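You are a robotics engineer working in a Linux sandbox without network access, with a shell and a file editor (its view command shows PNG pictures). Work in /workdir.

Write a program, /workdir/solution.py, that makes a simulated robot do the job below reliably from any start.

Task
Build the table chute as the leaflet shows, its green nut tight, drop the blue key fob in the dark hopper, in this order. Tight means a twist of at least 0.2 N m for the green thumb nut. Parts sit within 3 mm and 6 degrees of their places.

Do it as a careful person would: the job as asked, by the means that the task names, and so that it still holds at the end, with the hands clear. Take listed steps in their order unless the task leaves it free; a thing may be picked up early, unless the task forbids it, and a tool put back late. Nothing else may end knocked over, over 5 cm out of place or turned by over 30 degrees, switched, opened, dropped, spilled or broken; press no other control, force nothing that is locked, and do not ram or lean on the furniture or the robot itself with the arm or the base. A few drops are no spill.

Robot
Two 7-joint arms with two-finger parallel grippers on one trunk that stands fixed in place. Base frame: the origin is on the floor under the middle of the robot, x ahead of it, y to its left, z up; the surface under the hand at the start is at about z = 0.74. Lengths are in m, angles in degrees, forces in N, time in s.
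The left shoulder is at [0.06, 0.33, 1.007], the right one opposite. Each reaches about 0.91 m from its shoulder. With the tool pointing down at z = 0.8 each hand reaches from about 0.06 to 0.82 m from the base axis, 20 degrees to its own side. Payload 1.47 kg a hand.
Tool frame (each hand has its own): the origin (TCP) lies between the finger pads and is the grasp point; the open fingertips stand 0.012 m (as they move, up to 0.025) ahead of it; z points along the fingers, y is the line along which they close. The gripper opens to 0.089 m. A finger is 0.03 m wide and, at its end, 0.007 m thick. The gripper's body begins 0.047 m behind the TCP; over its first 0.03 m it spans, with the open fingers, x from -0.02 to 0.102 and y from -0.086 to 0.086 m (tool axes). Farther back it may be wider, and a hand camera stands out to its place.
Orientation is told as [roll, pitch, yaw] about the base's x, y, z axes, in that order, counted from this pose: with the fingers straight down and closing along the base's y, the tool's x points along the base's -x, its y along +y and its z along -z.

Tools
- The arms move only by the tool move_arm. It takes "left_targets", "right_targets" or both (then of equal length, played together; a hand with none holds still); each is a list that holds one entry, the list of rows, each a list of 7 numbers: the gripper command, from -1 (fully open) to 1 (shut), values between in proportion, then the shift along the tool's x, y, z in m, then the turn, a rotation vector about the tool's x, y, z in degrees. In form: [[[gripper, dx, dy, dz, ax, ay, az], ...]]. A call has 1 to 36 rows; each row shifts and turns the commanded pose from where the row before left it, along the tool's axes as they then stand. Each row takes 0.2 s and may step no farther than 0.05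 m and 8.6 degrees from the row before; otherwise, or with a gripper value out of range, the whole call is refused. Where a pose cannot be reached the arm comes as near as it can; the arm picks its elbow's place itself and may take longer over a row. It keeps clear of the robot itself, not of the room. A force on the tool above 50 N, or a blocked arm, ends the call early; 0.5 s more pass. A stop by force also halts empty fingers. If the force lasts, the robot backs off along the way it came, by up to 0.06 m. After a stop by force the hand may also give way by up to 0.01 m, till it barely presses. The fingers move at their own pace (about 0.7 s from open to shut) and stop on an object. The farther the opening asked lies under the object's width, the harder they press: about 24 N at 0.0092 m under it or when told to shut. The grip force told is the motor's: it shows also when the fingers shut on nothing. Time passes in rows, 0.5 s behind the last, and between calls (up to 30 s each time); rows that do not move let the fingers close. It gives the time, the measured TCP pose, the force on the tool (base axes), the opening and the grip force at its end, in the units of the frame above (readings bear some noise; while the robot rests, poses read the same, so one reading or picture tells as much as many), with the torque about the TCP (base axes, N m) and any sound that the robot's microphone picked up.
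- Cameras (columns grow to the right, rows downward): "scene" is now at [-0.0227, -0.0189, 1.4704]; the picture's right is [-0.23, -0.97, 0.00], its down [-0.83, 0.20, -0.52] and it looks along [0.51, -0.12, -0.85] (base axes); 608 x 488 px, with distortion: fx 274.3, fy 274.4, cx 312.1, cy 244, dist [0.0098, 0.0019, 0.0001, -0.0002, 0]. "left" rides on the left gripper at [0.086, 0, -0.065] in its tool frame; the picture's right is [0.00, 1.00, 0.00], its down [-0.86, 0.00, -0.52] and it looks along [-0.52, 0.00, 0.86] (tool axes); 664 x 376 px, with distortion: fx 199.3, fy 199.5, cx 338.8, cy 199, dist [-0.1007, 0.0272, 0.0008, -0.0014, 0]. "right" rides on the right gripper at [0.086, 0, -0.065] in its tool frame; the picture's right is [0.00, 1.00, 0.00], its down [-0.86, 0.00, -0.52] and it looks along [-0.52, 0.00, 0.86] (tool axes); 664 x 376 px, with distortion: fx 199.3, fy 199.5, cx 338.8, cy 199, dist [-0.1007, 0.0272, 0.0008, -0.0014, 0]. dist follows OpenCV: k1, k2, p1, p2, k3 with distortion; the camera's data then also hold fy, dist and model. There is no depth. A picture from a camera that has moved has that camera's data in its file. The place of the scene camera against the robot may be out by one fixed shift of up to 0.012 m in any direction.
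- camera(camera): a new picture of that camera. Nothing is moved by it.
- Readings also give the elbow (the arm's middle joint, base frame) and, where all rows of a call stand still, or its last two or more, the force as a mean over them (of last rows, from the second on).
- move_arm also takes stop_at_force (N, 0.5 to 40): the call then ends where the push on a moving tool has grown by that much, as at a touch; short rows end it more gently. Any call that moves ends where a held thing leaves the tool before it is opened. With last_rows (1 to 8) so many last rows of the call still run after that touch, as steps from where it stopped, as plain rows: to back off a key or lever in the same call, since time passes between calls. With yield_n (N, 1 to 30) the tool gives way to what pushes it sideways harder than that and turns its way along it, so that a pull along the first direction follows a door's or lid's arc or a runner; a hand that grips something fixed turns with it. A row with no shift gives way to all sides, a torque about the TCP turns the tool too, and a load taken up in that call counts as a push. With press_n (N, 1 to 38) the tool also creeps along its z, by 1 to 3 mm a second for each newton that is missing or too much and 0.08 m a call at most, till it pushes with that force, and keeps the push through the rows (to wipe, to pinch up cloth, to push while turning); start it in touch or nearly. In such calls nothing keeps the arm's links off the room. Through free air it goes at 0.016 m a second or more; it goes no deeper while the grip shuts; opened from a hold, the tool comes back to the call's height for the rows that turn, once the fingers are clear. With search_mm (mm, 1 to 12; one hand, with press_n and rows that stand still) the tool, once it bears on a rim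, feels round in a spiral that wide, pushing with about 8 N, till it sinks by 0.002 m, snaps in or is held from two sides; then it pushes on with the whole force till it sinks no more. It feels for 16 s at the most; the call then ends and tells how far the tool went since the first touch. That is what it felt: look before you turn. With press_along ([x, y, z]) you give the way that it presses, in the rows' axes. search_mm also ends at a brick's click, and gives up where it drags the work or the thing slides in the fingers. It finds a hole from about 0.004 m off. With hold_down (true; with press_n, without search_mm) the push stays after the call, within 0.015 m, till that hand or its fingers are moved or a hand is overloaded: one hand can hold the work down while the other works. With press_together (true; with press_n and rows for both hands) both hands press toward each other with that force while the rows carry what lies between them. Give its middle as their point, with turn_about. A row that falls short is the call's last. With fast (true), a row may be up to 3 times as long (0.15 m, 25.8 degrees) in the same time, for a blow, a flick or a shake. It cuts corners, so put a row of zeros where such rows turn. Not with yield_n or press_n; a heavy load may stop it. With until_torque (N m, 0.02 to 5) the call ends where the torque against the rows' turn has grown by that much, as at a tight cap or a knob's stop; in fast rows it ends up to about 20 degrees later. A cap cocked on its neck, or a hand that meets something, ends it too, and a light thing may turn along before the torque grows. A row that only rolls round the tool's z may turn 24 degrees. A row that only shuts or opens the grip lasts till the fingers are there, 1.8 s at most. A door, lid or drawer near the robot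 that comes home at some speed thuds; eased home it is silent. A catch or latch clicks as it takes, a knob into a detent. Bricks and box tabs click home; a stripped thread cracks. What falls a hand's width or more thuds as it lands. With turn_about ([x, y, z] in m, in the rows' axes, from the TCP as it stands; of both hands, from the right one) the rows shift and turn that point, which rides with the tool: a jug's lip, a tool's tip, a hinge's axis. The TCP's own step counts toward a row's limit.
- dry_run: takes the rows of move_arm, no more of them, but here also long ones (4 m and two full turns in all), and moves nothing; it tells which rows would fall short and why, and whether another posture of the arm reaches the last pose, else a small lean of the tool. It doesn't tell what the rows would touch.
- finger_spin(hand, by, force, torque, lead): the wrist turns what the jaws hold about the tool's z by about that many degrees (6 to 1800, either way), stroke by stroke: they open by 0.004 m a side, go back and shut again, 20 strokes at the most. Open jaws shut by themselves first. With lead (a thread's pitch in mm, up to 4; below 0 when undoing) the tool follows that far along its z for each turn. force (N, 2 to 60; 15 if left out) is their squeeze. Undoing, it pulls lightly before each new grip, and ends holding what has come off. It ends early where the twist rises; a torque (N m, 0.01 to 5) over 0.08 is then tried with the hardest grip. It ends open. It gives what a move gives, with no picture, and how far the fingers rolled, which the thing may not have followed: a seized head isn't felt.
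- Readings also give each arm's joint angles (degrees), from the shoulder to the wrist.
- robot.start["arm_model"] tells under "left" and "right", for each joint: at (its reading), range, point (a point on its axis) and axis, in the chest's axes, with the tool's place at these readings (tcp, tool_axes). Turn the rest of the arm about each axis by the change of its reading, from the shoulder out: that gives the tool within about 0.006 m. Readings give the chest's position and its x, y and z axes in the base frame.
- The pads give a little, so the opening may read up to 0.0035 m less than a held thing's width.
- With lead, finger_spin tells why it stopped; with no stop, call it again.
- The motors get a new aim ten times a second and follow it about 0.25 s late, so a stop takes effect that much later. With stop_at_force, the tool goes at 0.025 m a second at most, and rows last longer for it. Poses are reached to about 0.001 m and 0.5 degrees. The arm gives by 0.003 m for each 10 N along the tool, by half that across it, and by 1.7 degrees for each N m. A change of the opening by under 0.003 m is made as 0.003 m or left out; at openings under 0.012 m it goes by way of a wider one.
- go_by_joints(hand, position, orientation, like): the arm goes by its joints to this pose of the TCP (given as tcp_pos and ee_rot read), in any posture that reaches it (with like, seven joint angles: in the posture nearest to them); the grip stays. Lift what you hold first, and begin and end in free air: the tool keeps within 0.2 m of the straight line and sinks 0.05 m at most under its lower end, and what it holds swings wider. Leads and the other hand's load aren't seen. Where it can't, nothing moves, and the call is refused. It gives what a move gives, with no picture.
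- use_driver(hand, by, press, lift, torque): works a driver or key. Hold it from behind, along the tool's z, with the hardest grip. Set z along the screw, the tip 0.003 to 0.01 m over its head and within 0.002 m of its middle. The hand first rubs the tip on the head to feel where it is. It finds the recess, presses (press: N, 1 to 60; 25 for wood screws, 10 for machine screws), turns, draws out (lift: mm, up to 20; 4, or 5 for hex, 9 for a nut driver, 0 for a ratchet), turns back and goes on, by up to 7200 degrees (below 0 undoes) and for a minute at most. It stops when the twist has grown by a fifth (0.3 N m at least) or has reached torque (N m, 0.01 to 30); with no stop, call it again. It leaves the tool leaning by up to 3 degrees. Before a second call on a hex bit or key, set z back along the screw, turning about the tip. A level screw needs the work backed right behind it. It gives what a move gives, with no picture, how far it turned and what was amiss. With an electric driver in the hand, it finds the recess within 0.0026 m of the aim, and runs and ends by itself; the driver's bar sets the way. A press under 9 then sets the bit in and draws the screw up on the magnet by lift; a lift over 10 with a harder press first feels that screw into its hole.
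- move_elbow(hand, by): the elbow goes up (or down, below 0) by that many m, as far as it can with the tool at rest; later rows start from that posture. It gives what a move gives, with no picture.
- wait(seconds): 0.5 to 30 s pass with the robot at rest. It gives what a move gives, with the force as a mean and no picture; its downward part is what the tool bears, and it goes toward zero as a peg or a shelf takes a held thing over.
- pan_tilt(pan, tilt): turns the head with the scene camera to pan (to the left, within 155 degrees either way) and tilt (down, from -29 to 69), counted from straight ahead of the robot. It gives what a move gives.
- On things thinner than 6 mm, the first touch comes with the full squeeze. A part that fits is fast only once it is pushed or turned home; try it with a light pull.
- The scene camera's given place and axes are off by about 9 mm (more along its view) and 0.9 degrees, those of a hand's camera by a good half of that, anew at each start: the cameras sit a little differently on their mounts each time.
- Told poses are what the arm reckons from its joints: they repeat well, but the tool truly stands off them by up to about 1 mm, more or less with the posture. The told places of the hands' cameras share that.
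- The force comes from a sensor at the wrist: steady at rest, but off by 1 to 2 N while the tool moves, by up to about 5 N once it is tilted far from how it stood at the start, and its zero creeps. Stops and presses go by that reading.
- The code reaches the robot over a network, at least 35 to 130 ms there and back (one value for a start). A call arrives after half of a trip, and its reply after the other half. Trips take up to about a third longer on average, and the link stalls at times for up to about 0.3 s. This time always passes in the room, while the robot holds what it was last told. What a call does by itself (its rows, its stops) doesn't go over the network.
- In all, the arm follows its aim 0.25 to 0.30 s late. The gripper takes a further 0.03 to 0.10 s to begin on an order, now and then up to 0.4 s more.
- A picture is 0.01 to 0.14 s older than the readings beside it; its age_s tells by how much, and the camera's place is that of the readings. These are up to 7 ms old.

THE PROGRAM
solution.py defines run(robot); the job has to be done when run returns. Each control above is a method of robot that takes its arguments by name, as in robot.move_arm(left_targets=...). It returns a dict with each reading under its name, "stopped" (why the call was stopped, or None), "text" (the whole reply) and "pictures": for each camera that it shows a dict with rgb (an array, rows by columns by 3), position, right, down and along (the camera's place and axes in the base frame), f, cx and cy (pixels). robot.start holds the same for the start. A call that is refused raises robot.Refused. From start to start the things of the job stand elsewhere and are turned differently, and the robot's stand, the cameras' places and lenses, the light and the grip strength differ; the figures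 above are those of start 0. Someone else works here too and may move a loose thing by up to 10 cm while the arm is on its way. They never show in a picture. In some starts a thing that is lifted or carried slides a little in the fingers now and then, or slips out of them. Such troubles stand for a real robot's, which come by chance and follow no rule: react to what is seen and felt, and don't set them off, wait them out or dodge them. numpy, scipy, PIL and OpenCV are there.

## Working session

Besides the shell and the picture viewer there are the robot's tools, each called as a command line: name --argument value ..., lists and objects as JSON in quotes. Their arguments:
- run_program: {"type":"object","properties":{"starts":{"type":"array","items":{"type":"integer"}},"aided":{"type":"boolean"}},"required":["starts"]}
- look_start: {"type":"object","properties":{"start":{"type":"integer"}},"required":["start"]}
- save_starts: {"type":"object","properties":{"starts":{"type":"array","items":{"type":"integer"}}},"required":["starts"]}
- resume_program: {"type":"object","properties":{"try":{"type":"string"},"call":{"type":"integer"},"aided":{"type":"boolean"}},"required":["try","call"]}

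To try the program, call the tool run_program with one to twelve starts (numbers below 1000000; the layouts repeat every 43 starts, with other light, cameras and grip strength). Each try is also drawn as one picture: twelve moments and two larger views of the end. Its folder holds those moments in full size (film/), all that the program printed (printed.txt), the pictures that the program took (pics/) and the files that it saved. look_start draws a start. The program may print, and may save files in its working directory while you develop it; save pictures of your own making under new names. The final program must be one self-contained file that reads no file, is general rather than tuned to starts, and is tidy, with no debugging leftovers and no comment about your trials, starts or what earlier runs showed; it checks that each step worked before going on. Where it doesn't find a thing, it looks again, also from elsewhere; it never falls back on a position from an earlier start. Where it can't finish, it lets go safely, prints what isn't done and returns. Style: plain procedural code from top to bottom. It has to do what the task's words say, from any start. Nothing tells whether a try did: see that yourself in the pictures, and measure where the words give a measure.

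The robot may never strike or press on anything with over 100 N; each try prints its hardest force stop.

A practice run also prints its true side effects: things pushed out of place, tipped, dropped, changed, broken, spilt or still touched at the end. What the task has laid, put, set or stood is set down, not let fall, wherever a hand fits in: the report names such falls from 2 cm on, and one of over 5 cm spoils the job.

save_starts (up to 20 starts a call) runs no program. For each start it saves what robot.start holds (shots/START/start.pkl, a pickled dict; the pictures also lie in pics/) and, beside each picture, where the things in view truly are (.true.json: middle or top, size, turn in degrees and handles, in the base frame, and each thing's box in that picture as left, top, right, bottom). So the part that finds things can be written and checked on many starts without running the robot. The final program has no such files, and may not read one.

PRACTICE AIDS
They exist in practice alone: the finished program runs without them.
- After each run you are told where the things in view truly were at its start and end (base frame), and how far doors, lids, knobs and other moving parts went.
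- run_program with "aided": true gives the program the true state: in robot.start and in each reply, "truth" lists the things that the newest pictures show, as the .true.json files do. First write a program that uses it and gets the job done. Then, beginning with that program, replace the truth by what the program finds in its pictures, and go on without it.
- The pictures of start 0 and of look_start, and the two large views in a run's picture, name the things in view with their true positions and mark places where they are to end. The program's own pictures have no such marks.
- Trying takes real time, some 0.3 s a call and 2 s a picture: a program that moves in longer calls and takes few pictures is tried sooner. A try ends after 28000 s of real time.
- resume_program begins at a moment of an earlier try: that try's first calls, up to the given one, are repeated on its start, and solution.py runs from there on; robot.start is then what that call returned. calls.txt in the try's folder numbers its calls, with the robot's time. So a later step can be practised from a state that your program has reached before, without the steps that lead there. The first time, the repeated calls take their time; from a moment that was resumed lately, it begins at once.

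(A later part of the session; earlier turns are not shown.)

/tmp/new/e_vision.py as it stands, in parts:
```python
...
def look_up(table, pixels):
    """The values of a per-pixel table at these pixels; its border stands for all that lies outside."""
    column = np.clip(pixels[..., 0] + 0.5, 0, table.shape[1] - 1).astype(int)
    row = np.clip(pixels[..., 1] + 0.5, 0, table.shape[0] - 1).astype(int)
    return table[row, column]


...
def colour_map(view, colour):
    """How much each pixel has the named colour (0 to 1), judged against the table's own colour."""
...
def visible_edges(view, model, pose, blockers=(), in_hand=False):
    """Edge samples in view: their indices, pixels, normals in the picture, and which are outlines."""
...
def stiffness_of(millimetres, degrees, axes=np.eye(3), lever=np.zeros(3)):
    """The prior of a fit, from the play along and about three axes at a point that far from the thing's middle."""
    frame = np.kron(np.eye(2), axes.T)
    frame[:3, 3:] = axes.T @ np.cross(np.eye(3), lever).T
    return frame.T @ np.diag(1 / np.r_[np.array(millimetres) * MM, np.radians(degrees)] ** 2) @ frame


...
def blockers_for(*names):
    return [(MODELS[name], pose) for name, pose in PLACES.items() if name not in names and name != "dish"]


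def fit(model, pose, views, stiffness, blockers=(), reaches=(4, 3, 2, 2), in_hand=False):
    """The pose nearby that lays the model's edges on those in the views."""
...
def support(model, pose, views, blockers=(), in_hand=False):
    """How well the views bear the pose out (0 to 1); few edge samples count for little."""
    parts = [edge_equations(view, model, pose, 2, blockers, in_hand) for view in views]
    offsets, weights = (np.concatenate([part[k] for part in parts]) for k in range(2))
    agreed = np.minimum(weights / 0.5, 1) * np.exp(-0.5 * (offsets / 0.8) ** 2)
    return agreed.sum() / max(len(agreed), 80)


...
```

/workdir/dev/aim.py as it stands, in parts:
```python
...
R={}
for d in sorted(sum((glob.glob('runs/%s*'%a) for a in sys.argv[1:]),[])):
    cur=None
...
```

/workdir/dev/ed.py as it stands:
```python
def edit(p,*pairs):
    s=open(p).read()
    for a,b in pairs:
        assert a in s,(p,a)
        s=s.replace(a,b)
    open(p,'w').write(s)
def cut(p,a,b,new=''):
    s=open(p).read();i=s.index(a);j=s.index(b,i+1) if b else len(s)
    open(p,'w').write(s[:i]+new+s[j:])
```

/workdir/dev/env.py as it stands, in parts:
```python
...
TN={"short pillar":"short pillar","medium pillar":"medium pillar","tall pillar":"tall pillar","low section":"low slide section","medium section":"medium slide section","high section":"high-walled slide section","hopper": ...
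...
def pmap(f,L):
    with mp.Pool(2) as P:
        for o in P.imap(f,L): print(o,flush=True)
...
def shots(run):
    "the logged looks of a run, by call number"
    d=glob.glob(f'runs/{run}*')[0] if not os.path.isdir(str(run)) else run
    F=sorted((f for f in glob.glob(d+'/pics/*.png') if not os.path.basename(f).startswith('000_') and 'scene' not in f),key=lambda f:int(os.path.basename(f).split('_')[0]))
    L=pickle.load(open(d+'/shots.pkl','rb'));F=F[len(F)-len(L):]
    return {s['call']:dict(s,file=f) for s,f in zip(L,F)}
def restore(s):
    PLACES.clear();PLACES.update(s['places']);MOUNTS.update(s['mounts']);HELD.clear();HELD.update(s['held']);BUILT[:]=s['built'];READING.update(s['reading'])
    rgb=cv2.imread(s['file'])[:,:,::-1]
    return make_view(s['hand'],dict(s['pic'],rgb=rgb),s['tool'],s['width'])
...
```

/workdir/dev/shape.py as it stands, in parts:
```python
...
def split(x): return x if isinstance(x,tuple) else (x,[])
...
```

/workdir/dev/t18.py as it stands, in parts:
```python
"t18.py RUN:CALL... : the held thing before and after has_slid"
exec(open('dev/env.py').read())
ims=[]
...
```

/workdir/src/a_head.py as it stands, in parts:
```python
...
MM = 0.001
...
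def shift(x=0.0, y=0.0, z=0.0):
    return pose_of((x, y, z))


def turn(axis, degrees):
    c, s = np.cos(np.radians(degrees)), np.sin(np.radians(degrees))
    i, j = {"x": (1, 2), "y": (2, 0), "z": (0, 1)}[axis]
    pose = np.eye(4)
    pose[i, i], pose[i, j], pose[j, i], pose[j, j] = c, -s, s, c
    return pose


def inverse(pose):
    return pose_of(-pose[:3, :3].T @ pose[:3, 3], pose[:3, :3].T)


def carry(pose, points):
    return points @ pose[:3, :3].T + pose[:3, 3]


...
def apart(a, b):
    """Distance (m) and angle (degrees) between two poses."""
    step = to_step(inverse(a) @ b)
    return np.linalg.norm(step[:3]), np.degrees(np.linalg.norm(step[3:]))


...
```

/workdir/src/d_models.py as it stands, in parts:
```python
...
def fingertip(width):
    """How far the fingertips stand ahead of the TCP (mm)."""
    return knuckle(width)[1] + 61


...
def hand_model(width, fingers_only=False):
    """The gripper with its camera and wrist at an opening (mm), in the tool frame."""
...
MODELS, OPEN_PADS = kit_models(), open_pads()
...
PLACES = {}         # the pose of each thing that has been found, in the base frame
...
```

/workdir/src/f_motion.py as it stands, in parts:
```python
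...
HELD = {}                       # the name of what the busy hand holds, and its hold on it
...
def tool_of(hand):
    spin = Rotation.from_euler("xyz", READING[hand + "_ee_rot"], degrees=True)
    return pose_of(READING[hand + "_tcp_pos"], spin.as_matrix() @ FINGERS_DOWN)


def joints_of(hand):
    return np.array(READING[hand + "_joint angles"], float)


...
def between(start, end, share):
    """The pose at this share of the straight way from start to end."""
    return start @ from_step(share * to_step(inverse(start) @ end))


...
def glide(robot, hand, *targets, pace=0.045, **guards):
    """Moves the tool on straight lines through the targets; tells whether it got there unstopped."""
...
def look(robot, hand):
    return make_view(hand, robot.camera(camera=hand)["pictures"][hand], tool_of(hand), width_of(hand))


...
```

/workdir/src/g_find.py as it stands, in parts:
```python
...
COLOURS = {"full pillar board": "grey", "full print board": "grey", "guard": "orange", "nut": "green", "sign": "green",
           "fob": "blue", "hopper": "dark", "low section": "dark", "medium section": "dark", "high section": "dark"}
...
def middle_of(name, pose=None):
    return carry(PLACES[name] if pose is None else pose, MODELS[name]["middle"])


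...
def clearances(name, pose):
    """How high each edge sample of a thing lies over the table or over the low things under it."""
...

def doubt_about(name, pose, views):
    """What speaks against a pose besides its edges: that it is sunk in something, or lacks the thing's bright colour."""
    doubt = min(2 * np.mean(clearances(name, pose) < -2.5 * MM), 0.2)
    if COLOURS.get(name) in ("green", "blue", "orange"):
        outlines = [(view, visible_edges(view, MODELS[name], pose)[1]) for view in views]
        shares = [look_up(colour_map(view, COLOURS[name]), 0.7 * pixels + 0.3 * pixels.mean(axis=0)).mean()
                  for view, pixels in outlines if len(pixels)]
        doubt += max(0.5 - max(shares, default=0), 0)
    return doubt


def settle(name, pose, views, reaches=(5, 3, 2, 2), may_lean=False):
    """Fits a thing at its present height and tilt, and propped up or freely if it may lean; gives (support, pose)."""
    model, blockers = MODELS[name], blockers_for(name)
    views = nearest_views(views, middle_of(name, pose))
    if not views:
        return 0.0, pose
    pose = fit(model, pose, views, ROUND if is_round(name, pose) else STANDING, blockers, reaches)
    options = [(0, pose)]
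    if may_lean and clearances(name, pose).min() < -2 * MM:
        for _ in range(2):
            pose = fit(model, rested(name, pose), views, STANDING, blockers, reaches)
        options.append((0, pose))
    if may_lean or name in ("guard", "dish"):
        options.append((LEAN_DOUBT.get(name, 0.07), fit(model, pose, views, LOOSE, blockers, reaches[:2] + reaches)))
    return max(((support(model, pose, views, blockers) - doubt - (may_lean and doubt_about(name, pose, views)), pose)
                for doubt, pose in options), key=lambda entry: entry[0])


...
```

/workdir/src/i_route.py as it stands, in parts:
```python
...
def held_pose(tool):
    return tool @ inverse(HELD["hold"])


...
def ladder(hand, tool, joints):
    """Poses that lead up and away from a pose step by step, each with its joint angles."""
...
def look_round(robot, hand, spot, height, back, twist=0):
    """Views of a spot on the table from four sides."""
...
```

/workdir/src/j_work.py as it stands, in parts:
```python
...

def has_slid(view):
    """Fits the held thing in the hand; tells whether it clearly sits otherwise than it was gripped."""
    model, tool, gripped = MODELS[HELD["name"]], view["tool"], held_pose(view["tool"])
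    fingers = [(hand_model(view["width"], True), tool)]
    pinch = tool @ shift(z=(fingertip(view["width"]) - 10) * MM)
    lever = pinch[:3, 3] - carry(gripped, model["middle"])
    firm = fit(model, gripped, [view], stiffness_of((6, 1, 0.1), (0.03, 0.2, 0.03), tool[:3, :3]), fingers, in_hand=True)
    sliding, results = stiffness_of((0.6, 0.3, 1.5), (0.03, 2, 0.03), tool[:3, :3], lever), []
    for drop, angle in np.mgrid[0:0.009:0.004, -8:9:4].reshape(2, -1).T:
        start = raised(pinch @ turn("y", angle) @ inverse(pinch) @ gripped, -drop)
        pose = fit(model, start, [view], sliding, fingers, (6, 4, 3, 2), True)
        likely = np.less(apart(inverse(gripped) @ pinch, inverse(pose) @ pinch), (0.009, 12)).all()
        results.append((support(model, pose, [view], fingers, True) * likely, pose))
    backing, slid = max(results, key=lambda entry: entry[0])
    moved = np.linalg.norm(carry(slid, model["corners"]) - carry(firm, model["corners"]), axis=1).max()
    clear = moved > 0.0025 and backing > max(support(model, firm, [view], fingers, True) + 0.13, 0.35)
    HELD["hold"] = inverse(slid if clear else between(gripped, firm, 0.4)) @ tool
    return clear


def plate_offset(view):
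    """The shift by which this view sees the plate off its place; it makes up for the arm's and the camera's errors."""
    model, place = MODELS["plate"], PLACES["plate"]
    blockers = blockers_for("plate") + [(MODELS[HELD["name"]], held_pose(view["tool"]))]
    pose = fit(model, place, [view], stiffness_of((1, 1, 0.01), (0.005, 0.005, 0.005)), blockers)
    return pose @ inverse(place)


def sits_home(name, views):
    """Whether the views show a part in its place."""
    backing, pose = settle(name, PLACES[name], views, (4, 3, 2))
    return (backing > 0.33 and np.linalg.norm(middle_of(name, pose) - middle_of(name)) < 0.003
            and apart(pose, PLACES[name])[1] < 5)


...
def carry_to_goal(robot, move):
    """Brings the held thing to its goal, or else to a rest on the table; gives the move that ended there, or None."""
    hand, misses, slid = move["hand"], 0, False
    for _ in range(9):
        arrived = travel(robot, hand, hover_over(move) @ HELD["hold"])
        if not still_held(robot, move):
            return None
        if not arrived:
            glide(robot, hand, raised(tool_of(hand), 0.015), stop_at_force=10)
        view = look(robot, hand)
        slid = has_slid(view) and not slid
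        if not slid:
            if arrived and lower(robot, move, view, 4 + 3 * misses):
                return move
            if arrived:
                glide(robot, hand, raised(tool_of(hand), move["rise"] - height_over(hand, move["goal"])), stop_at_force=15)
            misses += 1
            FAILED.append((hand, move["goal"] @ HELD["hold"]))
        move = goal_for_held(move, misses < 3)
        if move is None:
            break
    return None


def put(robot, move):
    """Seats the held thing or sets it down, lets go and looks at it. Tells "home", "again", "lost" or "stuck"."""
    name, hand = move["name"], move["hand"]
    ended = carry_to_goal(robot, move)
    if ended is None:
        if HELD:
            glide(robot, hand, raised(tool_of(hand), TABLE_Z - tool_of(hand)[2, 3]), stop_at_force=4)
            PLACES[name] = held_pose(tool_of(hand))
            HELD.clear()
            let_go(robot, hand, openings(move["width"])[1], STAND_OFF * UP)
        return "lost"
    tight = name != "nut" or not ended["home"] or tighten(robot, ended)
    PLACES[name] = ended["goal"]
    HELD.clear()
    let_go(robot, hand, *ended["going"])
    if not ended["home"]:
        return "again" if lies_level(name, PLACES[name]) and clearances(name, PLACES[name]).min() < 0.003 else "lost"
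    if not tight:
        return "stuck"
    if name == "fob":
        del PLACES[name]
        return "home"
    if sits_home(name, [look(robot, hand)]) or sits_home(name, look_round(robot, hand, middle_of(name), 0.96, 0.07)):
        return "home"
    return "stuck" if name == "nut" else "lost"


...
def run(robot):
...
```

```bash
cd /workdir; cat > /tmp/e.py <<'EOF'
exec(open('dev/ed.py').read())
cut('src/g_find.py','def doubt_about(','def settle(','''def colour_shares(name, pose, views, blockers=(), in_hand=False):
    """For each view that has the pose in sight, how much of it shows the thing's colour; [1] unless that is a bright one."""
    if COLOURS.get(name) not in ("green", "blue", "orange"):
        return [1.0]
    outlines = [(view, visible_edges(view, MODELS[name], pose, blockers, in_hand)[1]) for view in views]
    return [look_up(colour_map(view, COLOURS[name]), 0.7 * pixels + 0.3 * pixels.mean(axis=0)).mean()
            for view, pixels in outlines if len(pixels) > 5] or [0.0]


def doubt_about(name, pose, views):
    """What speaks against a pose besides its edges: that it is sunk in something, or lacks the thing's bright colour."""
    return min(2 * np.mean(clearances(name, pose) < -2.5 * MM), 0.2) + max(0.5 - max(colour_shares(name, pose, views)), 0)


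''')
cut('src/j_work.py','def has_slid(','def plate_offset(','''def fit_in_hand(pose, views, stiffness, reaches):
    """Fits the held thing to views from its hand's camera; gives (support, pose), the pose in the tool's frame."""
    name, fingers = HELD["name"], hand_model(views[0]["width"], True)
    riding = [dict(view, told=inverse(view["tool"]) @ view["told"]) for view in views]
    pose = fit(MODELS[name], pose, riding, stiffness, [(fingers, np.eye(4))], reaches, True)
    share = colour_shares(name, views[0]["tool"] @ pose, views[:1], [(fingers, views[0]["tool"])], True)[0]
    return support(MODELS[name], pose, riding, [(fingers, np.eye(4))], True) - 0.5 * (1 - share), pose


def has_slid(views):
    """Whether the held thing clearly sits otherwise than thought. Its hold is refined if not, and renewed if two views agree."""
    model, gripped, down = MODELS[HELD["name"]], inverse(HELD["hold"]), -views[0]["tool"][2, :3]
    pinch = shift(z=(fingertip(views[0]["width"]) - 10) * MM)
    steady, firm = fit_in_hand(gripped, views, stiffness_of((6, 1, 0.1), (0.03, 0.2, 0.03)), (4, 3, 2, 2))
    sliding = stiffness_of((0.6, 0.3, 1.5), (0.03, 2, 0.03), lever=pinch[:3, 3] - carry(gripped, model["middle"]))
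    results = []
    for drop, angle in np.mgrid[0:0.013:0.004, -8:9:4].reshape(2, -1).T:
        start = shift(*drop * down) @ pinch @ turn("y", angle) @ inverse(pinch) @ gripped
        backing, pose = fit_in_hand(start, views, sliding, (6, 4, 3, 2))
        distance, angle = apart(inverse(gripped) @ pinch, inverse(pose) @ pinch)
        results.append((backing - PA * max(distance - 0.005, 0) - PB * max(angle - 5, 0), pose))
    backing, slid = max(results, key=lambda entry: entry[0])
    moved = np.linalg.norm(carry(slid, model["corners"]) - carry(firm, model["corners"]), axis=1).max()
    clear = moved > 0.0025 and backing > max(steady + PC, 0.3)
    if len(views) > 1 or not clear:
        HELD["hold"] = inverse(slid if clear else between(gripped, firm, 0.4))
    return clear


''')
edit('src/j_work.py',
('''    return (backing > 0.33 and np.linalg.norm(middle_of(name, pose) - middle_of(name)) < 0.003
            and apart(pose, PLACES[name])[1] < 5)''',
'''    return (backing > 0.33 and min(colour_shares(name, pose, views, blockers_for(name))) > 0.3
            and np.linalg.norm(middle_of(name, pose) - middle_of(name)) < 0.004 and apart(pose, PLACES[name])[1] < 6)'''),
('''    if sits_home(name, [look(robot, hand)]) or sits_home(name, look_round(robot, hand, middle_of(name), 0.96, 0.07)):
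''','''    views = [look(robot, hand)]
    if sits_home(name, views) or sits_home(name, views + look_round(robot, hand, middle_of(name), 0.96, 0.07)):
'''),
('''        slid = has_slid(view) and not slid
        if not slid:
''','''        slid = has_slid([view]) and not slid
        if slid:
            glide(robot, hand, *[pose for pose, _ in ladder(hand, tool_of(hand), joints_of(hand))[1:2]])
            has_slid([view, look(robot, hand)])
        else:
'''))
EOF
python3 /tmp/e.py; cat > dev/t17.py <<'EOF'
"t17.py RUNPREFIX... : has_slid on all logged in-hand looks"
exec(open('dev/env.py').read())
import re
PA,PB,PC=[float(x) for x in os.environ.get('P','10 0.015 0.13').split()]
def f(run):
    S=shots(run);o=[];n=0;K=sorted(S)
    for c,s in S.items():
        if not s['held'] or not s['truth'] or not re.search(os.environ.get('W','.'),s['held']['name']): continue
        name=s['held']['name'];t=[t for t in s['truth'] if t['name']==TN[name] and 'centre' in t]
        if not t or name=='fob': continue
        t=t[0];nx=S[K[K.index(c)+1]] if c<K[-1] else None;v2=restore(nx) if nx and nx['held'] and nx['call']-c<9 else None
        v=restore(s);e=lambda:(middle_of(name,held_pose(v['tool']))-t['centre'])*1000
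        e0=e();r=has_slid([v]);r2='';n+=1
        if np.linalg.norm(e0)>12 or e0[2]<-5: continue
        if r: r2=('2' if v2 else '1')+str(has_slid([v,v2 or v]))
        e1=e()
        if r or np.linalg.norm(e0)>2.8 or np.linalg.norm(e1)>2.8:
            o.append('%s %d %s %s %s before %s after %s tilt %s/%.0f %s'%(run[5:],c,name,r,r2,e0.round(1),e1.round(1),t['tilt'],np.degrees(np.arccos(held_pose(v['tool'])[2,2].clip(-1,1))),'WORSE' if np.linalg.norm(e1)>np.linalg.norm(e0)+1 else 'miss' if np.linalg.norm(e1)>2.8 else ''))
    return '\n'.join(o+['%s: %d looks'%(run[5:],n)])
pmap(f,sorted(d for a in sys.argv[1:] for d in glob.glob('runs/%s*'%a)))
EOF
time python3 dev/t17.py 016 018 019 020 021 | grep -v looks | sed 's/  */ /g'
```

```text
016_start1 56 short pillar False before [0.6 0.5 4.1] after [0.3 0.2 4.1] tilt 2/0 miss
016_start1 67 short pillar False before [0.4 0.9 4.7] after [0.2 0.8 4.7] tilt 1/0 miss
016_start1 78 short pillar False before [-0.4 0. 3.9] after [-0.5 -0.5 3.9] tilt 1/0 miss
016_start1 89 short pillar False before [-0.2 -0.8 4. ] after [-0.1 -0.5 4. ] tilt 1/0 miss
016_start1 638 guard True 2True before [ 0.7 -1.8 0.7] after [1.1 0.1 0.6] tilt 5/3 
018_start11 195 medium pillar False before [-0. 8.3 2.2] after [0.3 8.4 2.5] tilt 170/180 miss
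018_start11 205 medium pillar False before [ 4.4 -0. 0.9] after [4.1 0.1 0. ] tilt 176/180 miss
018_start11 218 medium pillar False before [ 0.4 -2.8 0.7] after [ 0.4 -2.5 -0. ] tilt 177/180 
018_start11 226 medium pillar True 2False before [ 0.8 -4.2 -0.8] after [ 0.7 -4.1 -1.1] tilt 174/180 miss
018_start11 241 medium pillar False before [-0.1 2.8 0.7] after [0.1 2.3 0.6] tilt 91/90 
018_start11 261 medium pillar True 2True before [ 0.4 1. -0.9] after [ 0.8 4.2 -0.9] tilt 180/176 WORSE
018_start11 264 medium pillar False before [ 0.2 4.1 -4.8] after [ 0.2 4.1 -4.7] tilt 175/180 miss
018_start14 151 medium pillar False before [0.8 3.2 0.9] after [0.7 2.3 0.9] tilt 90/90 
018_start14 171 medium pillar False before [ 0.6 -2. 2.1] after [0.7 0.5 3.6] tilt 3/0 miss
018_start14 220 tall pillar False before [0.7 4. 0.1] after [ 0.7 4.1 -0.1] tilt 2/0 miss
018_start14 380 high section True 2True before [ 1.7 2.8 -0.9] after [ 1.3 2.1 -3.9] tilt 2/2 WORSE
018_start14 383 high section False before [ 1.7 1.8 -3.4] after [ 1.7 1.7 -3.4] tilt 1/0 miss
018_start14 482 hopper False before [0.1 1. 4.8] after [0.4 1.1 4.9] tilt 5/0 miss
018_start14 551 nut False before [-0.8 0.6 -3.5] after [-1.1 0.5 -3.5] tilt 0/0 miss
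018_start14 739 sign False before [2.7 1.5 0. ] after [ 1.9 1.8 -0.5] tilt 10/0 
018_start2 284 medium section True 2True before [-0.4 0.2 4.7] after [-0.2 0.1 1.4] tilt 4/4 
018_start2 440 hopper False before [-0.4 0.4 4.3] after [-0. 0.8 4.3] tilt 3/0 miss
018_start2 589 guard False before [-0.5 1.2 2.9] after [-0.1 0.8 2.8] tilt 89/90 miss
018_start2 623 guard False before [0. 0.8 3.3] after [0.1 0.3 3.2] tilt 89/90 miss
018_start2 691 sign True 2True before [-1.7 -0.5 0.9] after [-1.4 -0.1 -1.1] tilt 86/88 
018_start2 694 sign False before [-2.2 -0.1 -2.7] after [-2.4 -0. -2.7] tilt 87/90 miss
018_start5 81 short pillar True 2True before [ 0.2 -0.5 0.6] after [-0.1 -1. 1.5] tilt 0/3 
019_start17 287 nut True 1True before [ 0.7 1. -4. ] after [ 1.8 1.2 -1.2] tilt 180/2 
019_start17 334 nut False before [ 2.2 -1.3 -0.8] after [ 2.5 -1.1 -0.8] tilt 179/0 miss
019_start22 60 hopper True 2True before [-0.1 -1.4 0.3] after [-0.2 0.4 0.9] tilt 0/0 
019_start4 58 hopper True 2True before [0.2 0.3 5.5] after [-0.5 -0. 0.4] tilt 4/4 
019_start4 183 nut False before [-1.1 -1.3 -4.1] after [-1.6 -1.3 -4. ] tilt 123/55 miss
019_start4 407 nut True 1True before [-0.1 -0. -3.2] after [-1.1 1.4 -0.2] tilt 180/3 
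019_start9 815 sign False before [ 1.5 -1.3 -3.1] after [ 1.5 -0.9 -2.8] tilt 9/0 miss
020_start17 80 hopper True 2False before [0.4 0.2 4.9] after [ 0.5 -0.1 4.9] tilt 4/0 miss
020_start17 295 nut True 2False before [ 0.8 -1.5 -3.4] after [ 0.8 -2.8 -3.4] tilt 180/180 miss
020_start17 301 nut False before [-0.4 2.1 -1.3] after [-0.1 2.6 -1.4] tilt 179/180 miss
020_start4 121 nut False before [ 1.1 -0.3 -3.1] after [ 1.8 -0.5 -3.1] tilt 180/0 miss
020_start4 141 nut False before [-2.2 -1.2 -2.5] after [-2.5 -1.2 -2.5] tilt 179/180 miss
021_start43 195 high section True 2False before [-0.3 0.1 10.8] after [-0. 0.5 10.8] tilt 5/0 miss
021_start43 202 high section True 2False before [-0.3 0.1 10.5] after [-0.2 0.6 10.5] tilt 4/0 miss
021_start43 210 high section True 2True before [ 0.7 -0.9 9.7] after [ 0.7 -0.1 -0. ] tilt 1/0 
021_start45 60 short pillar False before [0.6 1.9 3. ] after [0.7 1.5 3. ] tilt 0/0 miss
021_start45 159 medium section True 2True before [0.2 0.7 2.4] after [0.9 1.1 0.3] tilt 2/1 
021_start46 201 high section True 2True before [ 0.2 0.2 -1.1] after [ 0.4 -1.2 0.1] tilt 2/2 
021_start46 215 high section True 2True before [-0.9 -0.2 -0.9] after [-0.8 -0.2 0.7] tilt 2/2 
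021_start47 172 low section True 2True before [-1.1 -0. 6.2] after [-1.7 -0.6 0.5] tilt 4/4 
021_start48 59 short pillar False before [ 1.1 -0.3 3.2] after [ 1.9 -0.1 3.2] tilt 0/0 miss
021_start48 84 medium pillar False before [ 0.3 -0.2 2.9] after [ 0.2 -0.3 2.9] tilt 0/0 miss
021_start48 182 high section True 2True before [-0.5 0.5 6. ] after [-0.9 0.4 0.4] tilt 2/3 
021_start50 225 hopper True 2True before [1.9 0.1 3.5] after [ 0.7 -0.8 0.5] tilt 3/3 
021_start51 131 low section True 2True before [-0.1 -1. 5.6] after [ 0.4 -0.2 1. ] tilt 3/4 
021_start51 157 medium section True 2True before [ 0.1 -1. 3.4] after [ 0.4 -0.6 0.2] tilt 4/4 
021_start52 224 hopper False before [ 1.3 -0.2 3.8] after [ 1.6 -0.4 3.9] tilt 3/0 miss
021_start52 245 nut True 2True before [ 1.7 0.8 -1.2] after [-0.3 -0.8 -2.1] tilt 2/0 
real	0m43.884s
user	1m24.649s
sys	0m0.577s
```

```bash
cd /workdir; ls; cat mk.sh; wc -l src/*; cat src/a_head.py src/b_solid.py src/c_arm.py
```

```text
data
dev
mk.sh
pics
runs
shots
solution.py
src
start0
view
#!/bin/sh
cd /workdir && cat src/*.py $1 dev/tail.py > solution.py && python3 -c "import ast;ast.parse(open('solution.py').read())" && wc -l solution.py
    75 src/a_head.py
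   115 src/b_solid.py
    92 src/c_arm.py
   182 src/d_models.py
   231 src/e_vision.py
    94 src/f_motion.py
   311 src/g_find.py
   470 src/h_plan.py
   153 src/i_route.py
   362 src/j_work.py
  2085 total
"""Builds the table chute from its leaflet, tightens its nut and drops the key fob in its hopper.

Every thing is a small solid model. The hand cameras fit these models to the edges in their
pictures, a planner picks grips that the arms reach without touching anything else, and each
part is felt home and then looked at before the next one is fetched.
"""
import cv2
import numpy as np
from scipy.optimize import linprog
from scipy.spatial import ConvexHull
from scipy.spatial.transform import Rotation

MM = 0.001
UP = np.array([0.0, 0.0, 1.0])
FINGERS_DOWN = np.diag([-1.0, 1.0, -1.0])
HANDS = ("left", "right")


# ---------------------------------------------------------------- poses (4 x 4 matrices)

def pose_of(place=(0, 0, 0), axes=None):
    pose = np.eye(4)
    pose[:3, 3] = place
    if axes is not None:
        pose[:3, :3] = axes
    return pose


def shift(x=0.0, y=0.0, z=0.0):
    return pose_of((x, y, z))


def turn(axis, degrees):
    c, s = np.cos(np.radians(degrees)), np.sin(np.radians(degrees))
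    i, j = {"x": (1, 2), "y": (2, 0), "z": (0, 1)}[axis]
    pose = np.eye(4)
    pose[i, i], pose[i, j], pose[j, i], pose[j, j] = c, -s, s, c
    return pose


def inverse(pose):
    return pose_of(-pose[:3, :3].T @ pose[:3, 3], pose[:3, :3].T)


def carry(pose, points):
    return points @ pose[:3, :3].T + pose[:3, 3]


def raised(pose, height):
    return shift(z=height) @ pose


def from_step(step):
    """The pose for a shift (m) followed by a rotation vector (rad)."""
    return pose_of(step[:3], cv2.Rodrigues(np.array(step[3:6], float))[0])


def to_step(pose):
    return np.r_[pose[:3, 3], Rotation.from_matrix(pose[:3, :3]).as_rotvec()]


def apart(a, b):
    """Distance (m) and angle (degrees) between two poses."""
    step = to_step(inverse(a) @ b)
    return np.linalg.norm(step[:3]), np.degrees(np.linalg.norm(step[3:]))


def heading(pose):
    return np.degrees(np.arctan2(pose[1, 0], pose[0, 0]))


def unit(vectors):
    return vectors / np.maximum(np.linalg.norm(vectors, axis=-1, keepdims=True), 1e-12)


# ---------------------------------------------------------------- solids: unions of convex pieces

def box(x0, x1, y0, y1, z0, z1):
    return np.array([(x, y, z) for x in (x0, x1) for y in (y0, y1) for z in (z0, z1)], float)


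def upright(outline, z0, z1):
    return np.array([(x, y, z) for z in (z0, z1) for x, y in outline], float)


def sideways(profile, y0, y1):
    return np.array([(x, y, z) for y in (y0, y1) for x, z in profile], float)


def circle(radius, count, x=0.0, y=0.0):
    angles = np.arange(count) * 2 * np.pi / count
    return np.c_[x + radius * np.cos(angles), y + radius * np.sin(angles)]


def cut_corners(x0, x1, y0, y1, cut):
    return [(x0 + cut, y0), (x1 - cut, y0), (x1, y0 + cut), (x1, y1 - cut),
            (x1 - cut, y1), (x0 + cut, y1), (x0, y1 - cut), (x0, y0 + cut)]


def walls(x, y, levels):
    """Four walls round (x, y). A level is (z, inner half x, inner half y, outer half x, outer half y)."""
    corners = [(1, 1), (-1, 1), (-1, -1), (1, -1), (1, 1)]
    return [np.array([(x + sx * level[k], y + sy * level[k + 1], level[0])
                      for sx, sy in corners[side:side + 2] for level in levels for k in (1, 3)])
            for side in range(4)]


def convex_piece(corners):
    """The planes of a convex piece, and its edges as (corner, corner, plane, plane)."""
    hull = ConvexHull(corners)
    planes, face_of = [], []
    for plane in hull.equations:
        same = [k for k, known in enumerate(planes) if plane[:3] @ known[:3] > 0.99995]
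        if not same:
            planes.append(plane)
        face_of.append(same[0] if same else len(planes) - 1)
    edges = []
    for k, triangle in enumerate(hull.simplices):
        for corner, other in enumerate(hull.neighbors[k]):
            if other > k and face_of[other] != face_of[k]:
                edges.append((*np.delete(triangle, corner), face_of[k], face_of[other]))
    return np.array(planes), edges


def depth_in(model, points):
    """How far each point lies outside the solid (below 0: inside)."""
    heights = points @ model["planes"][:, :3].T + model["planes"][:, 3]
    return np.maximum.reduceat(heights, model["first"], axis=1).min(axis=1)


def solid(pieces, spacing=2.0, marks=()):
    """A model from convex pieces (mm), with sample points along the edges that show.

    Marks are further lines on its faces, each as (one end, other end, the face's normal).
    """
    pieces = [piece * MM for piece in pieces]
    hulls = [convex_piece(piece) for piece in pieces]
    corners = np.vstack(pieces)
    middle = (corners.min(axis=0) + corners.max(axis=0)) / 2
    model = {"corners": corners, "middle": middle, "half": corners.max(axis=0) - middle,
             "radius": np.linalg.norm(corners - middle, axis=1).max(),
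             "cuts": np.cumsum([len(piece) for piece in pieces[:-1]]),
             "planes": np.vstack([planes for planes, _ in hulls]),
             "first": np.cumsum([0] + [len(planes) for planes, _ in hulls[:-1]])}
    lines = [(piece[a], piece[b], planes[left, :3], planes[right, :3], 0)
             for piece, (planes, edges) in zip(pieces, hulls) for a, b, left, right in edges]
    lines += [(np.array(a) * MM, np.array(b) * MM, normal, normal, 1) for a, b, normal in marks]
    rows = []
    for a, b, left, right, is_mark in lines:
        count = int(round(np.linalg.norm(b - a) / (spacing * MM)))
        rows += [np.r_[a + (k + 0.5) / count * (b - a), unit(b - a), left, right, is_mark] for k in range(count)]
    points, along, left, right, is_mark = np.split(np.array(rows), [3, 6, 9, 12], axis=1)
    is_mark = is_mark[:, 0] > 0
    shows, seam = np.zeros((2, len(points)), bool)
    for face, other in ((left, right), (right, left)):
        inward = 0.3 * MM * unit(face * np.sum(face * other, axis=1, keepdims=True) - other)
        above = 0.05 * MM * face
        bare = depth_in(model, points + inward + above) > 0
        flush = (depth_in(model, points - inward + above) > 0) & (depth_in(model, points - inward - above) < 0)
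        shows |= bare
        seam |= bare & flush
    keep = np.flatnonzero(shows & ~seam | is_mark)
    keep = keep[np.sort(np.unique(np.round(points[keep] / (0.2 * MM)), axis=0, return_index=True)[1])]
    model.update(points=points[keep], along=along[keep], left=left[keep], right=right[keep],
                 sharp=(is_mark | (np.sum(left * right, axis=1) < 0.85))[keep])
    return model


def hidden_by(model, eye, points):
    """Which points the solid hides from the eye; both are given in the solid's frame."""
    start = model["planes"][:, :3] @ eye + model["planes"][:, 3] + 0.1 * MM
    slope = (points - eye) @ model["planes"][:, :3].T
    slope[np.abs(slope) < 1e-12] = 1e-12
    reach = -start / slope
    enter = np.maximum.reduceat(np.where(slope < 0, reach, 0.0), model["first"], axis=1)
    leave = np.minimum.reduceat(np.where(slope > 0, reach, 1.0), model["first"], axis=1)
    return (enter < leave).any(axis=1)


def edges_seen(model, eye):
    """The edge samples that an eye in the solid's frame sees, and which of them are outlines."""
    sight = unit(eye - model["points"])
    left, right = np.sum(sight * model["left"], axis=1), np.sum(sight * model["right"], axis=1)
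    outline = left * right < 0
    crease = (np.minimum(left, right) > 0.12) & model["sharp"]
    index = np.flatnonzero(outline | crease)
    index = index[~hidden_by(model, eye, model["points"][index])]
    return index, outline[index]


# ---------------------------------------------------------------- the arms' geometry

def spins(axis, angles):
    """Rotation matrices about y or z for an array of angles (rad)."""
    c, s = np.cos(angles), np.sin(angles)
    out = np.zeros(np.shape(angles) + (3, 3))
    i, j, k = (2, 0, 1) if axis == "y" else (0, 1, 2)
    out[..., i, i], out[..., i, j], out[..., j, i], out[..., j, j], out[..., k, k] = c, -s, s, c, 1.0
    return out


def arm_geometry(start, hand):
    """The arm's joints and tool at zero joint angles, counted from its shoulder."""
    told = start["arm_model"][hand]
    moved, points, axes = np.eye(4), [], []
    for angle, point, axis in zip(told["at"], np.array(told["point"]), unit(np.array(told["axis"]))):
        points.append(carry(moved, point))
        axes.append(moved[:3, :3] @ axis)
        moved = moved @ shift(*point) @ from_step(np.r_[0, 0, 0, -np.radians(angle) * axis]) @ shift(*-point)
    in_plane = np.array([1.0, 0.0, 1.0])
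    return {"shoulder": points[0] + start["chest position"], "signs": np.sign(np.sum(axes, axis=1)),
            "elbow": (points[3] - points[0]) * in_plane, "forearm": (points[5] - points[3]) * in_plane,
            "reach": (carry(moved, np.array(told["tcp"])) - points[5]) * in_plane,
            "tool": np.round(moved[:3, :3] @ np.array(told["tool_axes"]).T), "range": np.array(told["range"])}


def arm_poses(arm, joints):
    """Tool poses, elbows and wrists for rows of joint angles."""
    a = np.radians(np.atleast_2d(joints)) * arm["signs"]
    upper = spins("z", a[:, 0]) @ spins("y", a[:, 1]) @ spins("z", a[:, 2])
    fore = upper @ spins("y", a[:, 3])
    palm = fore @ spins("z", a[:, 4]) @ spins("y", a[:, 5])
    elbows = arm["shoulder"] + upper @ arm["elbow"]
    wrists = elbows + fore @ arm["forearm"]
    tools = np.tile(np.eye(4), (len(a), 1, 1))
    tools[:, :3, :3] = palm @ spins("z", a[:, 6]) @ arm["tool"]
    tools[:, :3, 3] = wrists + palm @ arm["reach"]
    return tools, elbows, wrists


def all_postures(arm, tool):
    """Joint angles that reach the tool pose, solved in closed form for each angle of the last joint."""
    last = np.radians(np.arange(-170.0, 171.0, 2.0))
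    palm = tool[:3, :3] @ arm["tool"].T @ spins("z", -last)
    wrist = tool[:3, 3] - palm @ arm["reach"] - arm["shoulder"]
    upper, fore = arm["elbow"], arm["forearm"]
    bend = (np.sum(wrist ** 2, axis=1) - upper @ upper - fore @ fore) / (2 * np.linalg.norm(upper) * np.linalg.norm(fore))
    fourth = np.arccos(np.clip(bend, -1, 1)) + np.arctan2(upper[0], upper[2]) - np.arctan2(fore[0], fore[2])
    in_fore = spins("y", -fourth) @ upper + fore
    in_palm = np.einsum("nji,nj->ni", palm, wrist)
    sine = -in_palm[:, 1] / in_fore[:, 0]
    ok = (np.abs(bend) < 0.985) & (np.abs(sine) < 1)
    last, palm, fourth, in_fore, in_palm, sine = last[ok], palm[ok], fourth[ok], in_fore[ok], in_palm[ok], sine[ok]
    found = []
    for fifth in (np.arcsin(sine), np.pi - np.arcsin(sine)):
        sixth = np.arctan2(in_fore[:, 0] * np.cos(fifth), in_fore[:, 2]) - np.arctan2(in_palm[:, 0], in_palm[:, 2])
        top = palm @ spins("y", -sixth) @ spins("z", -fifth) @ spins("y", -fourth)
        for way in (1, -1):
            found.append(np.c_[np.arctan2(way * top[:, 1, 2], way * top[:, 0, 2]),
                               way * np.arccos(np.clip(top[:, 2, 2], -1, 1)),
                               np.arctan2(way * top[:, 2, 1], -way * top[:, 2, 0]), fourth, fifth, sixth, last])
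    joints = (np.degrees(np.vstack(found)) * arm["signs"] + 180) % 360 - 180
    return joints[((joints > arm["range"][:, 0] + 5) & (joints < arm["range"][:, 1] - 5)).all(axis=1)]


def posture_costs(arm, joints):
    """Low for an arm with its elbow up, away from the trunk, the other shoulder, its stops and from full stretch."""
    tools, elbows, wrists = arm_poses(arm, joints)
    to_shoulder = np.linalg.norm(tools[0, :3] @ (0.06, 0, -0.1, 1) - arm["shoulder"] * (1, -1, 1))
    slack = np.minimum(joints - arm["range"][:, 0], arm["range"][:, 1] - joints)
    cost = np.sum(np.maximum(30 - slack, 0) ** 2, axis=1) / 250
    cost += (joints[:, 2] / 60) ** 2 + (joints[:, 4] / 50) ** 2 + (joints[:, 0] / 150) ** 2
    cost += (np.maximum(50 - joints[:, 3], 0) / 12) ** 2 + (np.maximum(10 - joints[:, 5], 0) / 15) ** 2
    cost += (np.maximum(1.12 - elbows[:, 2], 0) / 0.03) ** 2 + (np.maximum(0.9 - wrists[:, 2], 0) / 0.03) ** 2
    cost += (np.maximum(0.22 - np.linalg.norm(elbows[:, :2], axis=1), 0) / 0.02) ** 2
    to_chest = np.linalg.norm(wrists - np.clip(wrists, (0.02, -0.33, 0), (0.02, 0.33, 1.0)), axis=1)
    cost += (np.maximum(0.17 - to_chest, 0) / 0.012) ** 2
    return cost + (max(0.27 - to_shoulder, 0) / 0.015) ** 2


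def best_posture(arm, tool, near=None):
    """The easiest joint angles for a tool pose and their cost, or (None, inf)."""
    joints = all_postures(arm, tool)
    if not len(joints):
        return None, np.inf
    cost = posture_costs(arm, joints)
    if near is not None:
        cost = cost + np.sum(((joints - near) / 60) ** 2, axis=1)
    best = np.argmin(cost)
    return (joints[best], cost[best]) if cost[best] < 12 else (None, np.inf)
```

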